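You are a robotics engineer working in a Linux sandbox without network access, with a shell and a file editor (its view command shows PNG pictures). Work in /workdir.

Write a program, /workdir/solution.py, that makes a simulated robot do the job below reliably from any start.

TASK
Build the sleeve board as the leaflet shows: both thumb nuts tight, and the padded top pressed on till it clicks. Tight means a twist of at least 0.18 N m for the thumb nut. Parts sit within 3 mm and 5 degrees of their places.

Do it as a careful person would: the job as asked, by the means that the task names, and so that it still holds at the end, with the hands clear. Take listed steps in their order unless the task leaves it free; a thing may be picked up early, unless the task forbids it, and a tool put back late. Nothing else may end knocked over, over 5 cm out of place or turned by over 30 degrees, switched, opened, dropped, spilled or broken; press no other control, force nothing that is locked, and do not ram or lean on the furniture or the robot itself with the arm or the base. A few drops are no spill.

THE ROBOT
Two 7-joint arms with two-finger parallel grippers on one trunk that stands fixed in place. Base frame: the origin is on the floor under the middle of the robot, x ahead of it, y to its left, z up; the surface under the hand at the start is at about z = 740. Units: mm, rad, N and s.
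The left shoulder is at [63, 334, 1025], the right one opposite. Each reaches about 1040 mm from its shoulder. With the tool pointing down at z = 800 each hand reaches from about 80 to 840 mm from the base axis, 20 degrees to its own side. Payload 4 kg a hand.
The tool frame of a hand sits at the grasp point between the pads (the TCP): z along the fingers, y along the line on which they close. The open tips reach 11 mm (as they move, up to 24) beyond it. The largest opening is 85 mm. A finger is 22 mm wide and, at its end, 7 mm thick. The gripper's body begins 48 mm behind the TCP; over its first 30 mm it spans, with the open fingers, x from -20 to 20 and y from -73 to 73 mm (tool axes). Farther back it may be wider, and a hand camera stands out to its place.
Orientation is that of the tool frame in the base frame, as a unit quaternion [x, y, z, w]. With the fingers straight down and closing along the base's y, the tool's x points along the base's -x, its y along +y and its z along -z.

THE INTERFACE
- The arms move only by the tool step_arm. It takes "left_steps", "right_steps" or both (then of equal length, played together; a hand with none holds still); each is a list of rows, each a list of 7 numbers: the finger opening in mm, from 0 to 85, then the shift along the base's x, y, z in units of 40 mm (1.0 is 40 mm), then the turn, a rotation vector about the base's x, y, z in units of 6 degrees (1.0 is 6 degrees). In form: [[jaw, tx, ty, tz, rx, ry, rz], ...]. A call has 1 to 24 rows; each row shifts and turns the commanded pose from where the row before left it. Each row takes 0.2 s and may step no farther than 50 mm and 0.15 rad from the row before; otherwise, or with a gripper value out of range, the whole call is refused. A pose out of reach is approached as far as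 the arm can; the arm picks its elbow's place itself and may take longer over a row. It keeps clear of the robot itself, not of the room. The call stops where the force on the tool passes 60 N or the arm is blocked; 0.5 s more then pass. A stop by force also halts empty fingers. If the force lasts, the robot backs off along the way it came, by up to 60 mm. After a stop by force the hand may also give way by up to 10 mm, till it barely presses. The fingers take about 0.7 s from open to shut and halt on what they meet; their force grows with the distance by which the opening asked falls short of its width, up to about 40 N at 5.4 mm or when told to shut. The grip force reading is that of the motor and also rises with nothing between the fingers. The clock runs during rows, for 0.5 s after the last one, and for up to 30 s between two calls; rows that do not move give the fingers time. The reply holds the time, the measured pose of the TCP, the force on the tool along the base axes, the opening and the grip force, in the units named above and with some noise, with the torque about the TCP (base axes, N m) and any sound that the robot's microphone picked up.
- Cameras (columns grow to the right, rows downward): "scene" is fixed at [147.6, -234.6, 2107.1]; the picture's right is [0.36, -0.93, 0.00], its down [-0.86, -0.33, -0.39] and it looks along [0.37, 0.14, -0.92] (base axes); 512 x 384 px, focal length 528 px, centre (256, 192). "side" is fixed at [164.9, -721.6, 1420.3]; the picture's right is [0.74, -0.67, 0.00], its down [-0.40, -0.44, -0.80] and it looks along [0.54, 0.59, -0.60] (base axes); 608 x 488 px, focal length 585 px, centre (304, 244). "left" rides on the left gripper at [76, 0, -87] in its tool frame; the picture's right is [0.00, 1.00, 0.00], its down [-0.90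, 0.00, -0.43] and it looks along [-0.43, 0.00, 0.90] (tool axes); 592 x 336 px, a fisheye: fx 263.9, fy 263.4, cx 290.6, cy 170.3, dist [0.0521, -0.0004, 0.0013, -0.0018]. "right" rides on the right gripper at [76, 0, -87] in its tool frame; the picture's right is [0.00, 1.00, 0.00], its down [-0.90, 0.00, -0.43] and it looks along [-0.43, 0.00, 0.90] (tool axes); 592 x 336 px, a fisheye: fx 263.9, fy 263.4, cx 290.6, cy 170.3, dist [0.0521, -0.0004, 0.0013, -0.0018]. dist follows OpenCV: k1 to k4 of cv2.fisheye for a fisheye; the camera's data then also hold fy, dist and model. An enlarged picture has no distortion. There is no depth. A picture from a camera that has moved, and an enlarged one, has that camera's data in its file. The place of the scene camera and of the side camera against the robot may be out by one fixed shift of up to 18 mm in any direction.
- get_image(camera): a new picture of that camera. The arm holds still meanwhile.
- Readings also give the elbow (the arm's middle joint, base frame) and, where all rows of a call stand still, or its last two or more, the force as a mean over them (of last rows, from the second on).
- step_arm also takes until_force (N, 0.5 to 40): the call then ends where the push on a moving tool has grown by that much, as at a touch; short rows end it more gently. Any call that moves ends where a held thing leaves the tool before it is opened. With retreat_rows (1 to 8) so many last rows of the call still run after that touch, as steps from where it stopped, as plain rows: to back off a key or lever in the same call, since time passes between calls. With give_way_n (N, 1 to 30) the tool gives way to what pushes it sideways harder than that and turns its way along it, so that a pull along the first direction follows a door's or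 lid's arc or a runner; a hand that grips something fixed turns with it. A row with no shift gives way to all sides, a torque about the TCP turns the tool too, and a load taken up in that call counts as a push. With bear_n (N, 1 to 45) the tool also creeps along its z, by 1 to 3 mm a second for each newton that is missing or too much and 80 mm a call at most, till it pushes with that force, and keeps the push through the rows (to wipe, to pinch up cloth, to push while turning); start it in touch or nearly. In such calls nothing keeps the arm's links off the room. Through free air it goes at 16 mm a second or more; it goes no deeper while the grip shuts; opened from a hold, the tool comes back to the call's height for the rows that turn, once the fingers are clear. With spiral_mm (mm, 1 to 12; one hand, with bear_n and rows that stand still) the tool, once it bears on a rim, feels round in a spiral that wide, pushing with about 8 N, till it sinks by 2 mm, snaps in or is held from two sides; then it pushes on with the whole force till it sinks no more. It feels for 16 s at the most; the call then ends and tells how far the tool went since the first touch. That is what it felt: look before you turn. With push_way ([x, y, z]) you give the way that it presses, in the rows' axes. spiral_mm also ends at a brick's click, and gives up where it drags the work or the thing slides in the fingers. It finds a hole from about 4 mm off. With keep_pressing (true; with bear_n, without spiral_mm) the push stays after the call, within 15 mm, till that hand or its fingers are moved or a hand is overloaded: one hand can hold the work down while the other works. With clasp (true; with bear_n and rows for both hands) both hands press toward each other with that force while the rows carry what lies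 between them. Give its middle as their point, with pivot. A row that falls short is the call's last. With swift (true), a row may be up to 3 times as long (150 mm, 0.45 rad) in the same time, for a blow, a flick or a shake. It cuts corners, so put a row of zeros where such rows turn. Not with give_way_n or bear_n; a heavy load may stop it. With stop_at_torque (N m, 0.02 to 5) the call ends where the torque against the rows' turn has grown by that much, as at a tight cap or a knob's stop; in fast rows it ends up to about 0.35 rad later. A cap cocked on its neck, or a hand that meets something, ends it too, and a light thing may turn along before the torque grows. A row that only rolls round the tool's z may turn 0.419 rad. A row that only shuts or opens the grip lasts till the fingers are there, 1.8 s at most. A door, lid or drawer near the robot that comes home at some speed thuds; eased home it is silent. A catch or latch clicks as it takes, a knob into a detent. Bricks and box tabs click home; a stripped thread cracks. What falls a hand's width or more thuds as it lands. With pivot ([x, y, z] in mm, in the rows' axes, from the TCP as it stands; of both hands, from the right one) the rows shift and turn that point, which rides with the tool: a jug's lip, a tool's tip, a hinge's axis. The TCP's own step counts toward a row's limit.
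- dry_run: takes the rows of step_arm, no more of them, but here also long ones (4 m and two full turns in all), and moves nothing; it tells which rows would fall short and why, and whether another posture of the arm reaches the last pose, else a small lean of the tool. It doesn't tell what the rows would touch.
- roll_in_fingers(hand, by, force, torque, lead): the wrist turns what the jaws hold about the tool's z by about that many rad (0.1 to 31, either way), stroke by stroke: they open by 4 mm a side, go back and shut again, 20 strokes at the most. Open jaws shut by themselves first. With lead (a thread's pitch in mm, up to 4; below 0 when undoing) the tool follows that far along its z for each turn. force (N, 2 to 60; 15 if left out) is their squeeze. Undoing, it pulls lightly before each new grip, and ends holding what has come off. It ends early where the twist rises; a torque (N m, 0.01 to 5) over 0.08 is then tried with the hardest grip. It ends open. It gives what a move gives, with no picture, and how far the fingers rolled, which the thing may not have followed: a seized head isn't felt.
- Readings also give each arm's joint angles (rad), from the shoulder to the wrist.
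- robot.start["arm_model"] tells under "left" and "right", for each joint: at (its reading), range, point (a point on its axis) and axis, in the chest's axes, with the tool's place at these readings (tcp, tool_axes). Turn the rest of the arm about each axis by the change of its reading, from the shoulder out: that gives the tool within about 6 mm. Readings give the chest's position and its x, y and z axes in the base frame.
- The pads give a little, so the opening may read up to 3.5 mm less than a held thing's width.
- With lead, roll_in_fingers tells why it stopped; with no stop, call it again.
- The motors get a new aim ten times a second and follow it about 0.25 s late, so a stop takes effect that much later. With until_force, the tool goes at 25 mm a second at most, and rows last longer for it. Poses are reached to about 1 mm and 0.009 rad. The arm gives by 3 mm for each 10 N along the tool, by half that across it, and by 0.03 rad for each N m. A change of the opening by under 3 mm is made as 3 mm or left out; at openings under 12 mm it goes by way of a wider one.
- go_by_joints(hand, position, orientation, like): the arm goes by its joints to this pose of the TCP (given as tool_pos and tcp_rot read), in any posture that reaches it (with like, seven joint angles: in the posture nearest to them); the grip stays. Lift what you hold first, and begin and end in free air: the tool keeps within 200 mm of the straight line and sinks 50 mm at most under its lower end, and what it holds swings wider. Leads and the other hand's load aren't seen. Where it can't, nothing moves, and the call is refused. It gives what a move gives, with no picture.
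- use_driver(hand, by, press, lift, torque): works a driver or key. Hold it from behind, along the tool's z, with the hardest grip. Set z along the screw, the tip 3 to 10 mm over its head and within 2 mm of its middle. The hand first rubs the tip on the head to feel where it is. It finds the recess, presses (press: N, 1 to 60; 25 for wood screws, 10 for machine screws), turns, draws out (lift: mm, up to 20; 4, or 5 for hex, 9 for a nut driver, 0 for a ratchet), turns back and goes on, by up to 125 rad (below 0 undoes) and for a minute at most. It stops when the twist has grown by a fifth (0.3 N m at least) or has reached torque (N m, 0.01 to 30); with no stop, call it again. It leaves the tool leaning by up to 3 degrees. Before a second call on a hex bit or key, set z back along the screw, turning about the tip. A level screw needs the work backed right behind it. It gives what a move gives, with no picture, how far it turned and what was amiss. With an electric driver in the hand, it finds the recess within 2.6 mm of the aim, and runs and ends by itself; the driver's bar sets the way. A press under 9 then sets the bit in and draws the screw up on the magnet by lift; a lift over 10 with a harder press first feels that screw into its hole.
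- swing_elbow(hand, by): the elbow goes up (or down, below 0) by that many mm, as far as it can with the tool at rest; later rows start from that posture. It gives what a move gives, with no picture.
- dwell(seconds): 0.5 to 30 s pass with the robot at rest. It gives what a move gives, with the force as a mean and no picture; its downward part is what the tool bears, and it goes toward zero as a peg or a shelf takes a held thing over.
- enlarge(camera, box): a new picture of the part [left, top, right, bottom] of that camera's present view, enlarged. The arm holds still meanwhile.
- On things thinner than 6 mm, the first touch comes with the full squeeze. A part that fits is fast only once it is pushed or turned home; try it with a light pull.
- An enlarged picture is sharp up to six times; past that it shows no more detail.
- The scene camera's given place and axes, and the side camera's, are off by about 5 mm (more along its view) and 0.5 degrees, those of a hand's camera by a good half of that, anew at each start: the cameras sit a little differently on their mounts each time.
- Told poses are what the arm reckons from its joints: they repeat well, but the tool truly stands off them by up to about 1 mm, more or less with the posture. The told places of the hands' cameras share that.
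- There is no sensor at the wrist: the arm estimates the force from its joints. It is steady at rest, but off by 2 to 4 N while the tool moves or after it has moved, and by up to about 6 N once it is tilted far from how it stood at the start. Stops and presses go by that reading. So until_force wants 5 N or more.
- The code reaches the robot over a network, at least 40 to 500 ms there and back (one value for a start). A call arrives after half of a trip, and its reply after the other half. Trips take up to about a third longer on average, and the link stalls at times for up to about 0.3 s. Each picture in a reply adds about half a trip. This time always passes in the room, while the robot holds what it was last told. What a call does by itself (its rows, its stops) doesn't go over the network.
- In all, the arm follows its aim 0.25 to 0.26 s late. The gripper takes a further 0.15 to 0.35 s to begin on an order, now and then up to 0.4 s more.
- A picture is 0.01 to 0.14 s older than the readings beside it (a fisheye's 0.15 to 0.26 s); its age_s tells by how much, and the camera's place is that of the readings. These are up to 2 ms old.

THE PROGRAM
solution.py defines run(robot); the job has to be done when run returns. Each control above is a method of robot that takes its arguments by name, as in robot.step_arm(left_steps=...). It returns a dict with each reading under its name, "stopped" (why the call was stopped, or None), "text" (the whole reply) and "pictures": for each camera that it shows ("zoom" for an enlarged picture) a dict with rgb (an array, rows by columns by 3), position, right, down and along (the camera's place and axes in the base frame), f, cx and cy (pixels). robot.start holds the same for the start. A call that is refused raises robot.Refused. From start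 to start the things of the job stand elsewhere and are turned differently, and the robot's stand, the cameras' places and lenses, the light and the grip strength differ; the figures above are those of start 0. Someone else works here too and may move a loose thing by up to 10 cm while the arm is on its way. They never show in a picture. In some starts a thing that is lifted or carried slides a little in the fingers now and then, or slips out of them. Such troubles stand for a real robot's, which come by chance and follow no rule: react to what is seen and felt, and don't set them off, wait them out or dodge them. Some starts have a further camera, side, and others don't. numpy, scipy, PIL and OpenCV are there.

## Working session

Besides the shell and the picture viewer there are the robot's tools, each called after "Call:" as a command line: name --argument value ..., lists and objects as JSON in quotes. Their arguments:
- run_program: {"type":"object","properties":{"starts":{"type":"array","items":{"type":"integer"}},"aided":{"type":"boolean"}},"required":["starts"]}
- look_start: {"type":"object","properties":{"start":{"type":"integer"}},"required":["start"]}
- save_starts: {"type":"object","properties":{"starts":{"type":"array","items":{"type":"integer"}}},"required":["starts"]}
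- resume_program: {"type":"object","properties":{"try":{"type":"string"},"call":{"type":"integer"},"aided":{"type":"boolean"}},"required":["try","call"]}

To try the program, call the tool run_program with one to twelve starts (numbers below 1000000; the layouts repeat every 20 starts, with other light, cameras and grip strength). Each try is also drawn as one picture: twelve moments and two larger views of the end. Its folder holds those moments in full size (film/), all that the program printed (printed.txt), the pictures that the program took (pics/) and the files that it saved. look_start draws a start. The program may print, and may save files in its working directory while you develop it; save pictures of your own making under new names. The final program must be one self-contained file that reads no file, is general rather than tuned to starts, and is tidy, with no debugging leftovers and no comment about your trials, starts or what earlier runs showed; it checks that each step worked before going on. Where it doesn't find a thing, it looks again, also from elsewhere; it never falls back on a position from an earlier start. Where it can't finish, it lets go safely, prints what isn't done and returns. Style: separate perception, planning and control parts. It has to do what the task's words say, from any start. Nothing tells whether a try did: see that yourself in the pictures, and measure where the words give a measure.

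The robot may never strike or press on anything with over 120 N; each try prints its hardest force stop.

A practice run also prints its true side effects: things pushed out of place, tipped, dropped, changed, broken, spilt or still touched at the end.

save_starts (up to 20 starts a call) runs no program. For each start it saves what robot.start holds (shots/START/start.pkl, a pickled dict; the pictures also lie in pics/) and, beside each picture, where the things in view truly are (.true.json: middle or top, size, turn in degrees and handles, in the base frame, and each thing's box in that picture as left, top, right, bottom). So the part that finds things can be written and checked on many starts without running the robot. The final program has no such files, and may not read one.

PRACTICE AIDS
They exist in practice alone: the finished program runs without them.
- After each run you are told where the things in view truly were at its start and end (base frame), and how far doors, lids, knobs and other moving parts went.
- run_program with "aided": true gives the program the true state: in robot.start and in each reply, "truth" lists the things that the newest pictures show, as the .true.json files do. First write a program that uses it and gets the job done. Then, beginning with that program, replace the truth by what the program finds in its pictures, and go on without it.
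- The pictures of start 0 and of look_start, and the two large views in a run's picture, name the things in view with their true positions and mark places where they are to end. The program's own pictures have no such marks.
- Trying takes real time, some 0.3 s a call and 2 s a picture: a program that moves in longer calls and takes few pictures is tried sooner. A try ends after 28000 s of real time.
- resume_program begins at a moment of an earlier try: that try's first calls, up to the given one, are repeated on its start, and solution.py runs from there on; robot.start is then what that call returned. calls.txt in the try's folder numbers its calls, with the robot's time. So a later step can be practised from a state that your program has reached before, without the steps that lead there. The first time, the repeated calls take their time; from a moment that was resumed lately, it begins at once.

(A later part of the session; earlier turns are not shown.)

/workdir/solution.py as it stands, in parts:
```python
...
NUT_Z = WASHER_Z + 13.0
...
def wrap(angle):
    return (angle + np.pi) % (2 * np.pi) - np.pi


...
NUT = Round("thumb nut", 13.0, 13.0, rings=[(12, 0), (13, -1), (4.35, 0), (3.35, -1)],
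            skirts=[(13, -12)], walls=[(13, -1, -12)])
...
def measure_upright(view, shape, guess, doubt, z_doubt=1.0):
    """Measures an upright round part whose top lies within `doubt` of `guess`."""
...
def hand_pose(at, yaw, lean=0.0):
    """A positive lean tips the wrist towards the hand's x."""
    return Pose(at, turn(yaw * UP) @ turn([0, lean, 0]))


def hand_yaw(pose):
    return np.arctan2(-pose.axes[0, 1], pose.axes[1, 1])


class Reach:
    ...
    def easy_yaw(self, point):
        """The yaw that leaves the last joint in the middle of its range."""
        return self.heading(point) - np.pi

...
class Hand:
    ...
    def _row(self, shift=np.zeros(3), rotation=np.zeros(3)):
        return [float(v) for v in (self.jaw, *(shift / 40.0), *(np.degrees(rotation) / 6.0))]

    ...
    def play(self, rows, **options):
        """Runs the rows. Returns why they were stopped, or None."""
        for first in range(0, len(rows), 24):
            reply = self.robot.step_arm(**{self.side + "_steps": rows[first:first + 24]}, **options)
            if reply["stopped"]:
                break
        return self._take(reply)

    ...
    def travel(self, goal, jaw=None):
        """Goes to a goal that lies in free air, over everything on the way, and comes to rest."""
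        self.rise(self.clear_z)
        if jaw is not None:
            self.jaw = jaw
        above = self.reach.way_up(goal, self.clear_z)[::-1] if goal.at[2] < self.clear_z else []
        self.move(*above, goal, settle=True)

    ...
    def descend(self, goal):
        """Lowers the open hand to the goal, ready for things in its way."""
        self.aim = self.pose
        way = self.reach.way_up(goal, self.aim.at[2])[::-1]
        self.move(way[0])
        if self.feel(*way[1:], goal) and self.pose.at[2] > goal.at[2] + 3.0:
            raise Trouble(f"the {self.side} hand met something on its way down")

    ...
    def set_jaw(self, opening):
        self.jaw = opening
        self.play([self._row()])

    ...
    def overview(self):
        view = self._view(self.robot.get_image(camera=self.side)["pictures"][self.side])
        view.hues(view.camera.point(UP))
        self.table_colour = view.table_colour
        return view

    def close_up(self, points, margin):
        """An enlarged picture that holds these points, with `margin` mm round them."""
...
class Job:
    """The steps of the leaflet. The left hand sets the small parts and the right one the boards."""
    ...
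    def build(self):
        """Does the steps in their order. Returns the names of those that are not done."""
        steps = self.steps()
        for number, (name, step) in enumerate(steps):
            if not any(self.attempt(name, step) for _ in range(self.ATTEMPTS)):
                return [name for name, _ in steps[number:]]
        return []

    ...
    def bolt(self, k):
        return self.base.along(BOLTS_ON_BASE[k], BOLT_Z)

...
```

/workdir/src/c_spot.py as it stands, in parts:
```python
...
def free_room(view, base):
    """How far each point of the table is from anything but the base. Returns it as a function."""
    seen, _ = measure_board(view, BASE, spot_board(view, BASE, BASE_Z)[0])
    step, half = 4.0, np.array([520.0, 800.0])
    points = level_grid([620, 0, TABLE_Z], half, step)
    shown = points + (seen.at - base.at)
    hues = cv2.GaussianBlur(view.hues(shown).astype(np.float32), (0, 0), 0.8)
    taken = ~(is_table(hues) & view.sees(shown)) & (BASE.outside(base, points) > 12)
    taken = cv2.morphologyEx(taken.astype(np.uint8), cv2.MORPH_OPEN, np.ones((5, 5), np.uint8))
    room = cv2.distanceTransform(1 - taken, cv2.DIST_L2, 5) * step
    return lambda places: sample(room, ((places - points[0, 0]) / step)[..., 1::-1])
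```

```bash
        self.loose = elsewhere + [(shape, top) for shape, top in spot_small_parts(view, middle, half)
                                  if self.base is None or BASE.outside(self.base, top) > 0]

    def find_board(self, hand, shape, z):
        """Finds a board, first roughly and then from above with this hand."""
        guess, score = spot_board(self.scene(), shape, z, self.base)
        places = [guess.at] if score > 0.3 else []
        places += [np.array([600.0, y, z]) for y in (0.0, -330.0, 330.0)]
        for place in places:
            hand.travel(hand.reach.survey_pose(place), jaw=None if hand.load else 85.0)
            guess, score = spot_board(hand.overview(), shape, z, self.base)
            if score < 0.3:
                continue
            if np.linalg.norm((guess.at - place)[:2]) > 50:
                hand.travel(hand.reach.survey_pose(guess.at))
            ends = guess.point([[-shape.length / 2, 0, 0], [shape.length / 2, 0, 0]])
            pose, quality = measure_board(hand.close_up(ends, 45.0), shape, guess)
            if quality > 0.5:
                return pose
        raise Trouble(f"the {shape.name} is not in sight")

    def find_base(self, hand):
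        """Finds the base, and tells its ends apart by the outer bolt."""
        outline = self.find_board(hand, BASE, BASE_Z)
        options = []
        for base in (outline, outline.moved(np.r_[0, 0, 0, np.pi * UP])):
            tip = base.along(BOLTS_ON_BASE[1], BOLT_Z)
            options.append((measure_upright(hand.close_up(tip, 25.0), BOLT, tip, 5.0, 0.3)[1], base))
        quality, self.base = max(options, key=lambda option: option[0])
        if quality < 0.5:
            self.base = None
            raise Trouble("the base's bolts are not in sight")

    def prepare_base(self):
        """Finds the base, and draws it nearer by its middle bolt if the hands need that."""
        hand = self.use(self.left)
        for _ in range(3):
            self.find_base(hand)
            if is_workable(self.base, self.left.reach, self.right.reach):
                return
            twist = plan_base_move(self.base, free_room(self.scene(), self.base), self.left.reach, self.right.reach)
            if twist is None:
                raise Trouble("there is no room to draw it within reach")
            tip = self.bolt(0)
            yaw = hand.reach.easy_yaw(tip)
            hand.travel(hand.reach.nearest(hand_pose(np.r_[tip[:2], hand.clear_z], yaw)), jaw=30.0)
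            found, quality = measure_upright(hand.close_up(tip, 20.0), BOLT, tip, 6.0, 0.3)
            if quality < 0.5:
                continue
            grip = hand_pose(np.r_[found.at[:2], BOLT_Z - 32.0], yaw)
            hand.descend(grip)
            hand.set_jaw(0.0)
            hand.feel(grip.moved(twist), force=20.0)
            hand.set_jaw(30.0)
        raise Trouble("it does not come within reach")

    # ----- posts, washers and nuts

    def seek_round(self, hand, shape):
        """Yields places where such a part may lie: known ones first, then from a look round."""
        for station in (None, [640, 350], [560, 60], [400, 330], [560, -200]):
            if station:
                self.look_for_small_parts(hand, station)
            for part in [part for part in self.loose if part[0] is shape]:
                self.loose = [other for other in self.loose if other is not part]
                yield part[1]

    def fetch_round(self, hand, shape):
        for guess in self.seek_round(hand, shape):
            yaw = hand.reach.easy_yaw(guess)
            hand.travel(hand.reach.nearest(hand_pose(np.r_[guess[:2], hand.clear_z], yaw)), 2 * shape.radius + 15)
            kind, part, quality = identify(hand.close_up(guess, shape.radius + 15), guess, 9.0)
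            if kind is shape and quality > 0.6:
                break
        else:
            raise Trouble(f"no loose {shape.name} is in sight")
        foot = part.at[2] - shape.height
        tips_z = {POST: foot + 45.0, WASHER: foot - 4.5, NUT: foot + 1.3}[shape]
        grip = hand.reach.grip(part.at - min(shape.height / 2, 6.0) * UP, yaw, tips_z, 2 * shape.radius)
        if grip is None:
            raise Trouble(f"the {shape.name} lies out of reach")
        hand.descend(grip)
        part, quality = measure_upright(hand.close_up(part.at, shape.radius + 10), shape, part.at, 4.0, 0.5)
        if quality < 0.45:
            raise Trouble(f"the {shape.name} has been moved")
        hand.grip(shape, Pose.level(part.at, yaw), 2 * shape.radius)

    def sight_bolt(self, hand, k):
        """Holds the load beside the bolt and measures both. Returns the bolt's tip."""
        shape = hand.load
        for _ in range(2):
            tip = self.bolt(k)
            top = tip + (shape.height + 10.0) * UP
            yaw = hand.reach.carrying_yaw(top, hand.held)
            hand.travel(hand.reach.nearest(Pose.level(top + 25.0 * direction(yaw), yaw) @ hand.held.inverse()))
            view = hand.close_up([hand.part.at, hand.part.point(-shape.height * UP), tip], shape.radius + 6)
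            held, quality = measure_held(view, shape, hand.pose, hand.held)
            if quality > 0.55:
                hand.held = held
            found, quality = measure_upright(view, BOLT, tip, 6.0, 0.3)
            if quality > 0.55:
                return np.r_[found.at[:2], BOLT_Z]
            self.find_base(hand)
        raise Trouble("the bolt is not where the base puts it")

    def fit_round(self, shape, k):
        hand = self.use(self.left)
        if hand.load is None:
            self.fetch_round(hand, shape)
        tip = self.sight_bolt(hand, k)
        yaw = hand.reach.carrying_yaw(tip + (shape.height + 10.0) * UP, hand.held)
        self.lower(hand, Pose.level(tip, yaw).at_height(SEATED_Z[shape]), BOLT_Z + shape.height, 6.0)
        hand.release()
        if shape is not NUT:
            self.check_seated(hand, shape, k)

    def lower(self, hand, seat, entry_z, depth):
        """Lowers the load to its seat. It enters at the height `entry_z` and has to go in by `depth`."""
        def hand_at(z):
            return seat.at_height(z) @ hand.held.inverse()

        hand.close_in(hand_at(entry_z + 2.5))
        hand.feel(hand_at(seat.at[2] - 2.0), speed=3.0)
        if hand.part.at[2] > entry_z - depth:
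            hand.spiral(4.0, 10.0)
            if hand.part.at[2] > entry_z - min(depth, 1.5):
                raise Trouble(f"the {hand.load.name} does not go on")
            hand.feel(hand.aim.shifted((seat.at[2] - 2.0 - hand.part.at[2]) * UP), speed=3.0)
            if hand.part.at[2] > entry_z - depth:
                raise Trouble(f"the {hand.load.name} sticks")

    def check_seated(self, hand, shape, k):
        hand.rise(hand.clear_z)
        hand.move(hand.aim, settle=True)
        tip = self.bolt(k)
        top = np.r_[tip[:2], SEATED_Z[shape]]
        view = hand.close_up([tip, top], shape.radius + 12)
        part, quality = measure_upright(view, shape, top, 7.0)
        if quality < 0.5:
            raise Trouble(f"the {shape.name} is not on its seat")

    def tighten(self, k):
        hand = self.use(self.left)
        for _ in range(6):
            if hand.roll(31.0, 0.08):
                break
        for _ in range(8):
            if hand.roll(0.8, self.TWIST):
                break
        else:
            raise Trouble("the nut does not get tight")
        self.check_seated(hand, NUT, k)

    # ----- the arm and the padded top

    def fetch_board(self, hand, shape):
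        part = self.find_board(hand, shape, LYING_Z[shape])
        width = shape.width_at(self.GRIP_X + 11.0)
        foot = part.at[2] - shape.height
        tips_z = foot - 4.5 if shape is ARM else foot + 3.0
        grip = hand.reach.grip(part.point([self.GRIP_X, 0, -shape.height / 2]), part.yaw, tips_z, width)
        if grip is None:
            raise Trouble(f"the {shape.name} lies out of reach")
        hand.travel(hand.reach.way_up(grip, hand.clear_z)[-1], jaw=width + 17.0)
        view = hand.close_up(part.point([[-90, 0, 0], [150, 0, 0]]), 40.0)
        free = freedom(x=1.0 if shape is ARM else 0.0, y=2.0, z=0.3, yaw=0.005, axes=part.axes)
        if refine(view, shape, part, free)[1] < 0.4:
            raise Trouble(f"the {shape.name} has been moved")
        hand.descend(grip)
        hand.grip(shape, part, width)
        self.measure_held_board(hand)
        hand.rise(hand.clear_z)
        back = max(hand.aim.at[0] - 590.0, 0.0)
        hand.move(hand.aim.shifted(back * direction(part.yaw) * -np.sign(np.cos(part.yaw))))

    def measure_held_board(self, hand):
        view = hand.close_up(hand.part.point([[-75, 0, 0], [80, 0, 0]]), 32.0)
        if hand.load is ARM:
            held, quality = measure_held(view, ARM, hand.pose, hand.held)
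        else:
            part, quality = refine(view, TOP, hand.part, freedom(y=0.5, yaw=0.01, axes=hand.pose.axes))
            held = hand.pose.inverse() @ part
        if quality > 0.5:
            hand.held = held

    def sight_seat(self, hand):
        """Holds the board beside its place and measures what it goes on. Returns its seat."""
        shape = hand.load
        mark, stations, z = (BOLT, BOLT_HOLES, BOLT_Z) if shape is ARM else (PEG_HOLE, PEG_HOLES, ARM_Z)
        for _ in range(2):
            seat = pose_through([self.bolt(0), self.bolt(1)], BOLT_HOLES, SEATED_Z[shape])
            aside = -65.0 * np.sign(np.sin(hand.reach.heading(seat.at) - seat.yaw))
            found = []
            for x in stations:
                guess = seat.along(x, z)
                pose = seat.shifted(seat.axes @ [x + 20.0, aside, 0]) @ hand.held.inverse()
                hand.travel(hand.reach.nearest(pose.at_height(hand.clear_z + 15.0)))
                place, quality = measure_upright(hand.close_up(guess, 22.0), mark, guess, 7.0, 0.3)
                if quality < 0.55:
                    break
                found.append(place.at)
            if len(found) == 2 and abs(np.linalg.norm(found[1] - found[0]) - abs(stations[1] - stations[0])) < 3:
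                return pose_through(found, stations, SEATED_Z[shape])
            self.find_base(hand)
        raise Trouble(f"the {mark.name}s are not where the base puts them")

    def fit_board(self, shape):
        hand = self.use(self.right)
        if hand.mount is None:
            marks = [(BOLT, self.bolt(k)) for k in (0, 1)]
            hand.calibrate(marks + [(POST, np.r_[tip[:2], POST_Z]) for _, tip in marks], CLEAR_Z + 35)
        if hand.load is None:
            self.fetch_board(hand, shape)
        seat = self.sight_seat(hand)
        entry_z = BOLT_Z + ARM.height if shape is ARM else TOP_Z + PEG_LENGTH
        hand.travel(seat.at_height(entry_z + 12.0) @ hand.held.inverse())
        self.measure_held_board(hand)
        self.lower(hand, seat, entry_z, 12.0 if shape is ARM else 2.0)
        if shape is TOP:
            hand.feel(hand.aim.shifted(-25.0 * UP), force=30.0, speed=2.0)
        hand.release()
        hand.travel(hand.reach.survey_pose(seat.at, 1080.0))
        ends = seat.point([[-shape.length / 2, 0, 0], [shape.length / 2, 0, 0]])
        if measure_board(hand.close_up(ends, 45.0), shape, seat)[1] < 0.4:
            raise Trouble(f"the {shape.name} is not on its seat")

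    def press_top(self):
        seat = pose_through([self.bolt(0), self.bolt(1)], BOLT_HOLES, TOP_Z)
        for x in PEG_HOLES:
            spot = seat.along(x, TOP_Z)
            hand = self.use(min((self.right, self.left), key=lambda h: max(h.reach.excess(Pose(spot + 45 * UP)), 0)))
            press = hand.reach.grip(spot, hand.reach.easy_yaw(spot), TOP_Z, 0.0)
            hand.travel(press.shifted(14.0 * UP), jaw=0.0)
            hand.feel(press.shifted(-6.0 * UP), speed=2.0)
            hand.feel(hand.aim.shifted(-25.0 * UP), force=self.PUSH, speed=2.0)
            hand.rise(hand.clear_z)


def run(robot):
    job = Job(robot)
    undone = job.build()
    job.leave()
    print("Not done: " + "; ".join(undone) + "." if undone else "The sleeve board is built.")
E
sed -i 's/^import itertools$/import itertools\nfrom functools import partial/' src/a_head.py
cat > my/trace.py <<'E'


# ---- dev tracing
import pickle as _pk, time as _time, sys as _sys
_LOG=[]; _JOB=[None]
def _stack():
    f=_sys._getframe(2); o=[]
    while f:
        if type(f.f_locals.get('self')).__name__=='Job' and f.f_code.co_name not in('attempt','build','<genexpr>'): o.append(f.f_code.co_name)
        f=f.f_back
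    return '<'.join(o[:2])
class _Traced:
    def __init__(s,r): s._r=r; s.start=r.start; s.Refused=r.Refused; s.n=0; s.last=r.start; s.tag=''; s.tt={}
    def __getattr__(s,name):
        f=getattr(s._r,name)
        def g(**kw):
            t0=_time.time(); r=f(**kw); s.n+=1; dt=_time.time()-t0; s.tt[name]=s.tt.get(name,0)+dt; tag=_stack()
            if 'time' in r:
                s.last=r
                h=kw.get('hand') or ('left' if 'left_steps' in kw else 'right' if 'right_steps' in kw else getattr(s,'h','left')); s.h=h
                o=' '.join(f'{k[:5]}={v}' for k,v in kw.items() if not k.endswith('_steps') and k!='hand')
                extra={k:v for k,v in r.items() if k not in s.start and 'joints allow' not in k and k!='truth' and 'mean force' not in k and not k.startswith('stopped')}
                st=str(r['stopped'] or '').replace('the force on the tool changed by as much as was asked','TOUCH').split('; the commanded')[0]
                print(f"  #{s.n} {r['time']} ({dt:.0f}s) {tag} {name[:4]} {h[0]} {o} {r[h+'_tool_pos']} F{r[h+'_ft_force']} Tz{r[h+'_wrist_torque'][2]} w{r[h+'_width']} j{r[h+'_joint angles'][6]:.2f}",extra or '',st)
            for c,p in r.get('pictures',{}).items():
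                q=dict(p); q['rgb']=cv2.imencode('.png',p['rgb'])[1]; J=_JOB[0]; H=getattr(J,kw.get('camera',''),None) if kw.get('camera') in('left','right') else None
                pp=lambda x:None if x is None else (x.at.copy(),x.axes.copy())
                _LOG.append(dict(n=s.n,tag=tag,cam=kw.get('camera'),pic=q,read={k:v for k,v in s.last.items() if k not in('pictures','arm_model','truth')},
                    truth=r.get('truth'),mount=pp(H.mount) if H else None,held=pp(H.held) if H and H.load else None,load=H.load.name if H and H.load else None,tc=H.table_colour if H else None,base=pp(J.base)))
                print(f"  #{s.n} pic {kw.get('camera')} ({dt:.0f}s) {tag}")
            return r
        return g
def _fmt(x):
    if isinstance(x,Pose): return f'{x.at} r{np.round(np.degrees(Rotation.from_matrix(x.axes).as_rotvec()),2)}'
    if isinstance(x,(Round,Board)): return x.name
    if isinstance(x,(tuple,list)): return '('+' '.join(_fmt(y) for y in x)+')'
    if isinstance(x,float): return '%.2f'%x
    return str(x) if isinstance(x,(np.ndarray,str,int,bool,np.bool_,type(None))) else ''
_depth=[0]
def _watch(name):
    f=globals()[name]
    def g(*a,**k):
        _depth[0]+=1
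        try: r=f(*a,**k)
        finally: _depth[0]-=1
        if _depth[0]==0: print('     =',name,[x.name for x in a if isinstance(x,(Round,Board))],_fmt(r))
        return r
    globals()[name]=g
for _n in _WATCH if '_WATCH' in globals() else 'refine measure_upright measure_board measure_held identify spot_board spot_small_parts solve_mount plan_base_move free_room follow_cloth'.split():
    if _n in globals(): _watch(_n)
_init=Job.__init__
def _i(s,r): _JOB[0]=s; _init(s,r)
Job.__init__=_i
_run=run
def run(robot):
    np.set_printoptions(precision=2,suppress=True,linewidth=2000)
    T=_Traced(robot); t0=_time.time()
    try: _run(T)
    finally:
        _pk.dump(_LOG,open('log.pkl','wb')); print('real',round(_time.time()-t0),{k:round(v) for k,v in T.tt.items()})
E
cat > my/t8.py <<'E'
exec(open('my/t2.py').read().split("if __name__")[0])
L,R=Reach([60,330,1025]),Reach([60,-330,1025]); T2=[]
for s in range(20):
    d=pickle.load(open(f'shots/{s}/start.pkl','rb')); T=truth(s); t=T['sleeve board base'][0]; b=Pose.level([*t['centre'][:2],758],np.radians(t['yaw']))
    v=View(d['pictures']['scene']); t0=time.time(); room=free_room(v,b); ok=is_workable(b,L,R); tw=None if ok else plan_base_move(b,room,L,R)
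    a,q=spot_board(v,ARM,774,b); ta=T['sleeve board arm'][0]
    print(s,ok,None if tw is None else (tw[:2],round(np.degrees(tw[5]))),round(time.time()-t0,1),'arm',round(q,2),np.round(a.at[:2]-ta['centre'][:2]))
    g=level_grid([620,0,740],(400,600),3.0); im=np.clip(sample(v.rgb,v.project(g)),0,255).astype(np.uint8)[...,::-1].copy(); im[room(g)<2]//=3; im[...,2][room(g)<2]+=90
    if tw is not None:
        h=Pose.level(b.along(15,758),b.yaw); nb=h.moved(tw)@h.inverse()@b
        for p in nb.point(np.c_[BASE.outline,0*BASE.outline[:,0]]): cv2.circle(im,tuple(int(x) for x in ((p-g[0,0])/3)[1::-1]),1,(255,255,0),-1)
    im=im[::-1,::-1].copy(); cv2.putText(im,str(s),(3,14),0,0.5,(0,255,255),1); T2.append(im)
montage(T2,4,'my/a.png')
E
python3 my/t8.py
```

```text
0 True None 0.8 arm 0.79 [-9.  4.]
1 False (array([-40.,  40.]), -12) 0.8 arm 0.79 [-13.  -6.]
2 True None 0.8 arm 0.81 [-10.   5.]
3 True None 0.8 arm 0.52 [-21.  10.]
4 False (array([-30.,   0.]), 6) 0.8 arm 0.7 [-2. -1.]
5 False (array([-30.,  20.]), 0) 0.8 arm 0.77 [ -2. -16.]
6 False (array([-40.,  30.]), 0) 0.8 arm 0.64 [81. -5.]
7 True None 0.8 arm 0.72 [-16.  18.]
8 True None 0.8 arm 0.79 [-1. 14.]
9 True None 0.8 arm 0.35 [-13. -31.]
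10 False (array([-30.,  20.]), 6) 0.8 arm 0.4 [ 18. -10.]
11 False (array([-60.,  20.]), -30) 0.8 arm 0.78 [2. 9.]
12 False (array([-40.,  40.]), 0) 0.8 arm 0.75 [17. 12.]
13 False (array([-50.,  30.]), 30) 0.9 arm 0.28 [ 21. -59.]
14 False (array([-50.,  30.]), 36) 0.9 arm 0.71 [-8.  2.]
15 False (array([-20.,  20.]), 0) 0.8 arm 0.76 [ 6. -5.]
16 True None 0.7 arm 0.79 [-2.  7.]
17 False (array([-40.,  30.]), 0) 0.8 arm 0.82 [ 10. -11.]
18 True None 0.8 arm 0.74 [40. 20.]
19 True None 0.8 arm 0.64 [55. -6.]
```

View /workdir/my/a.png

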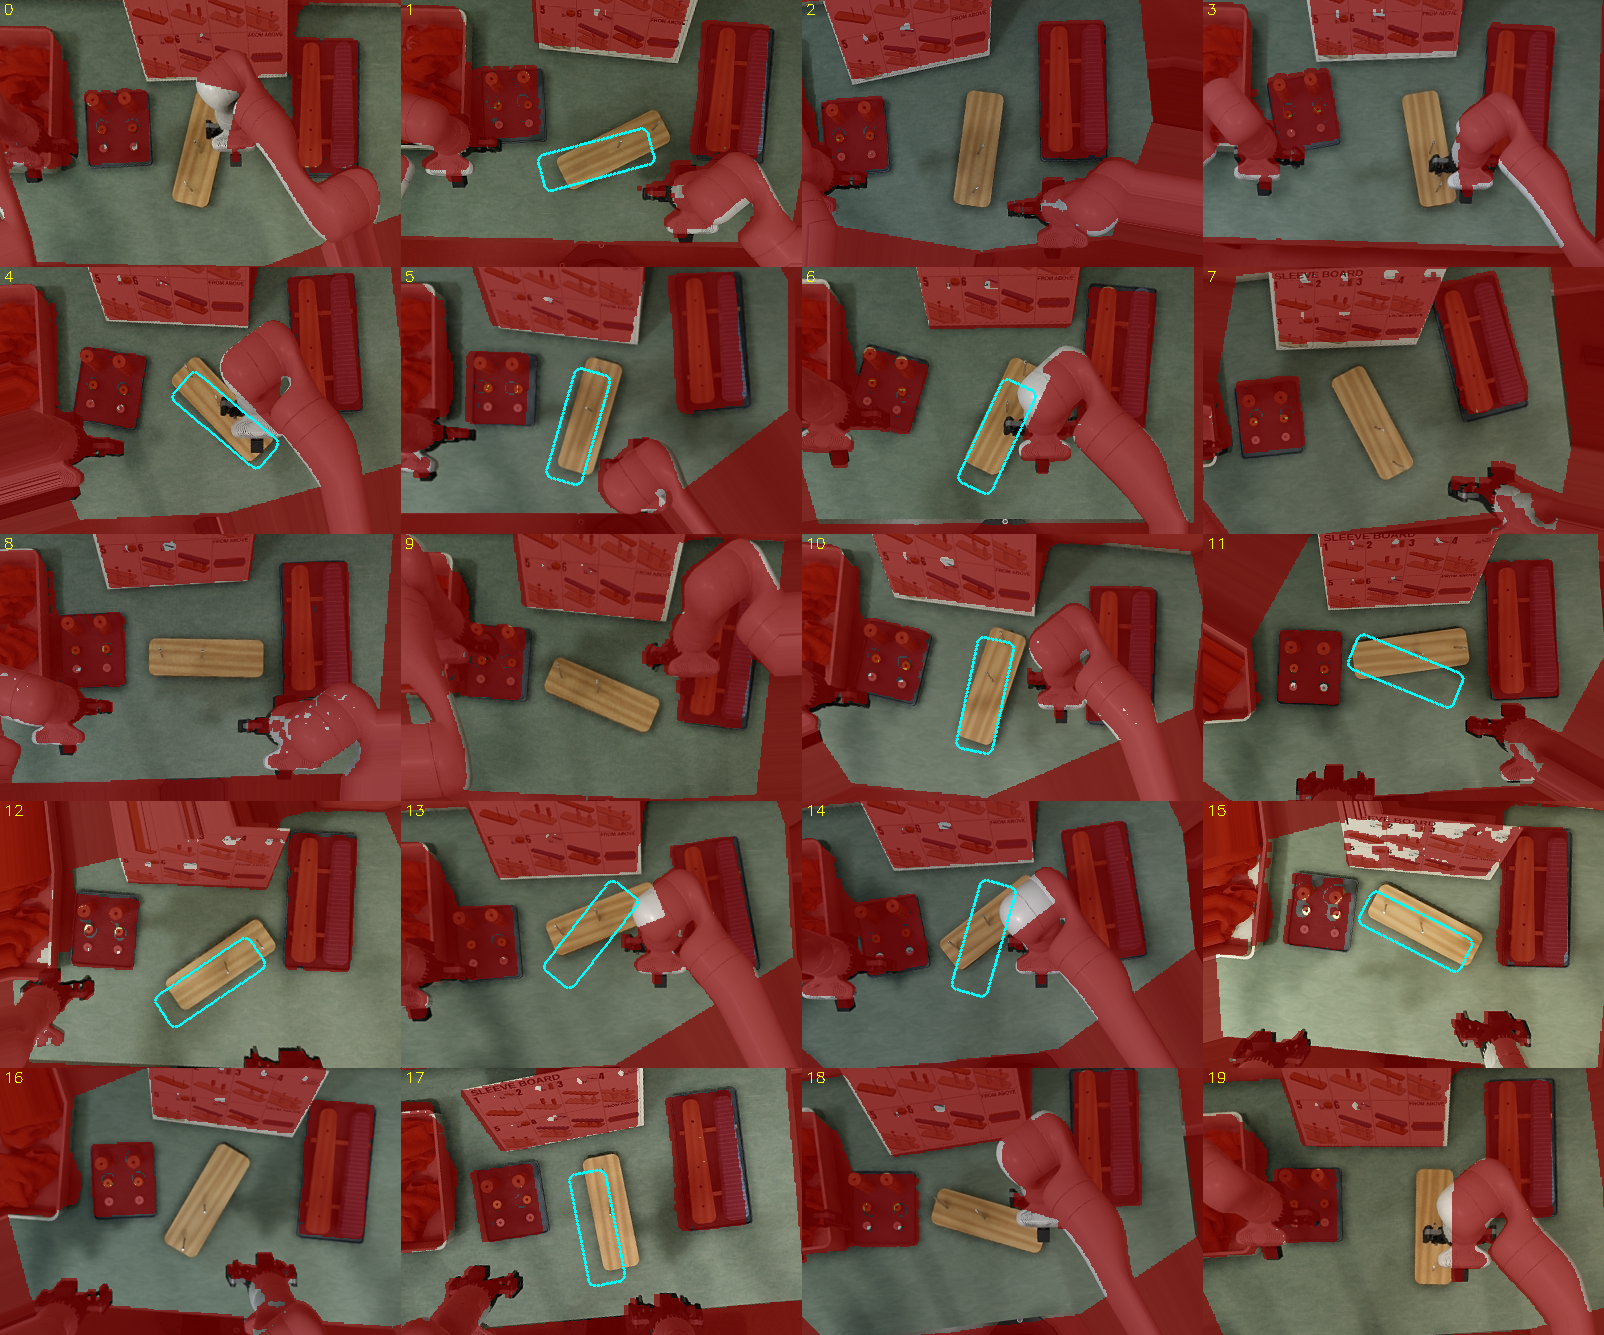

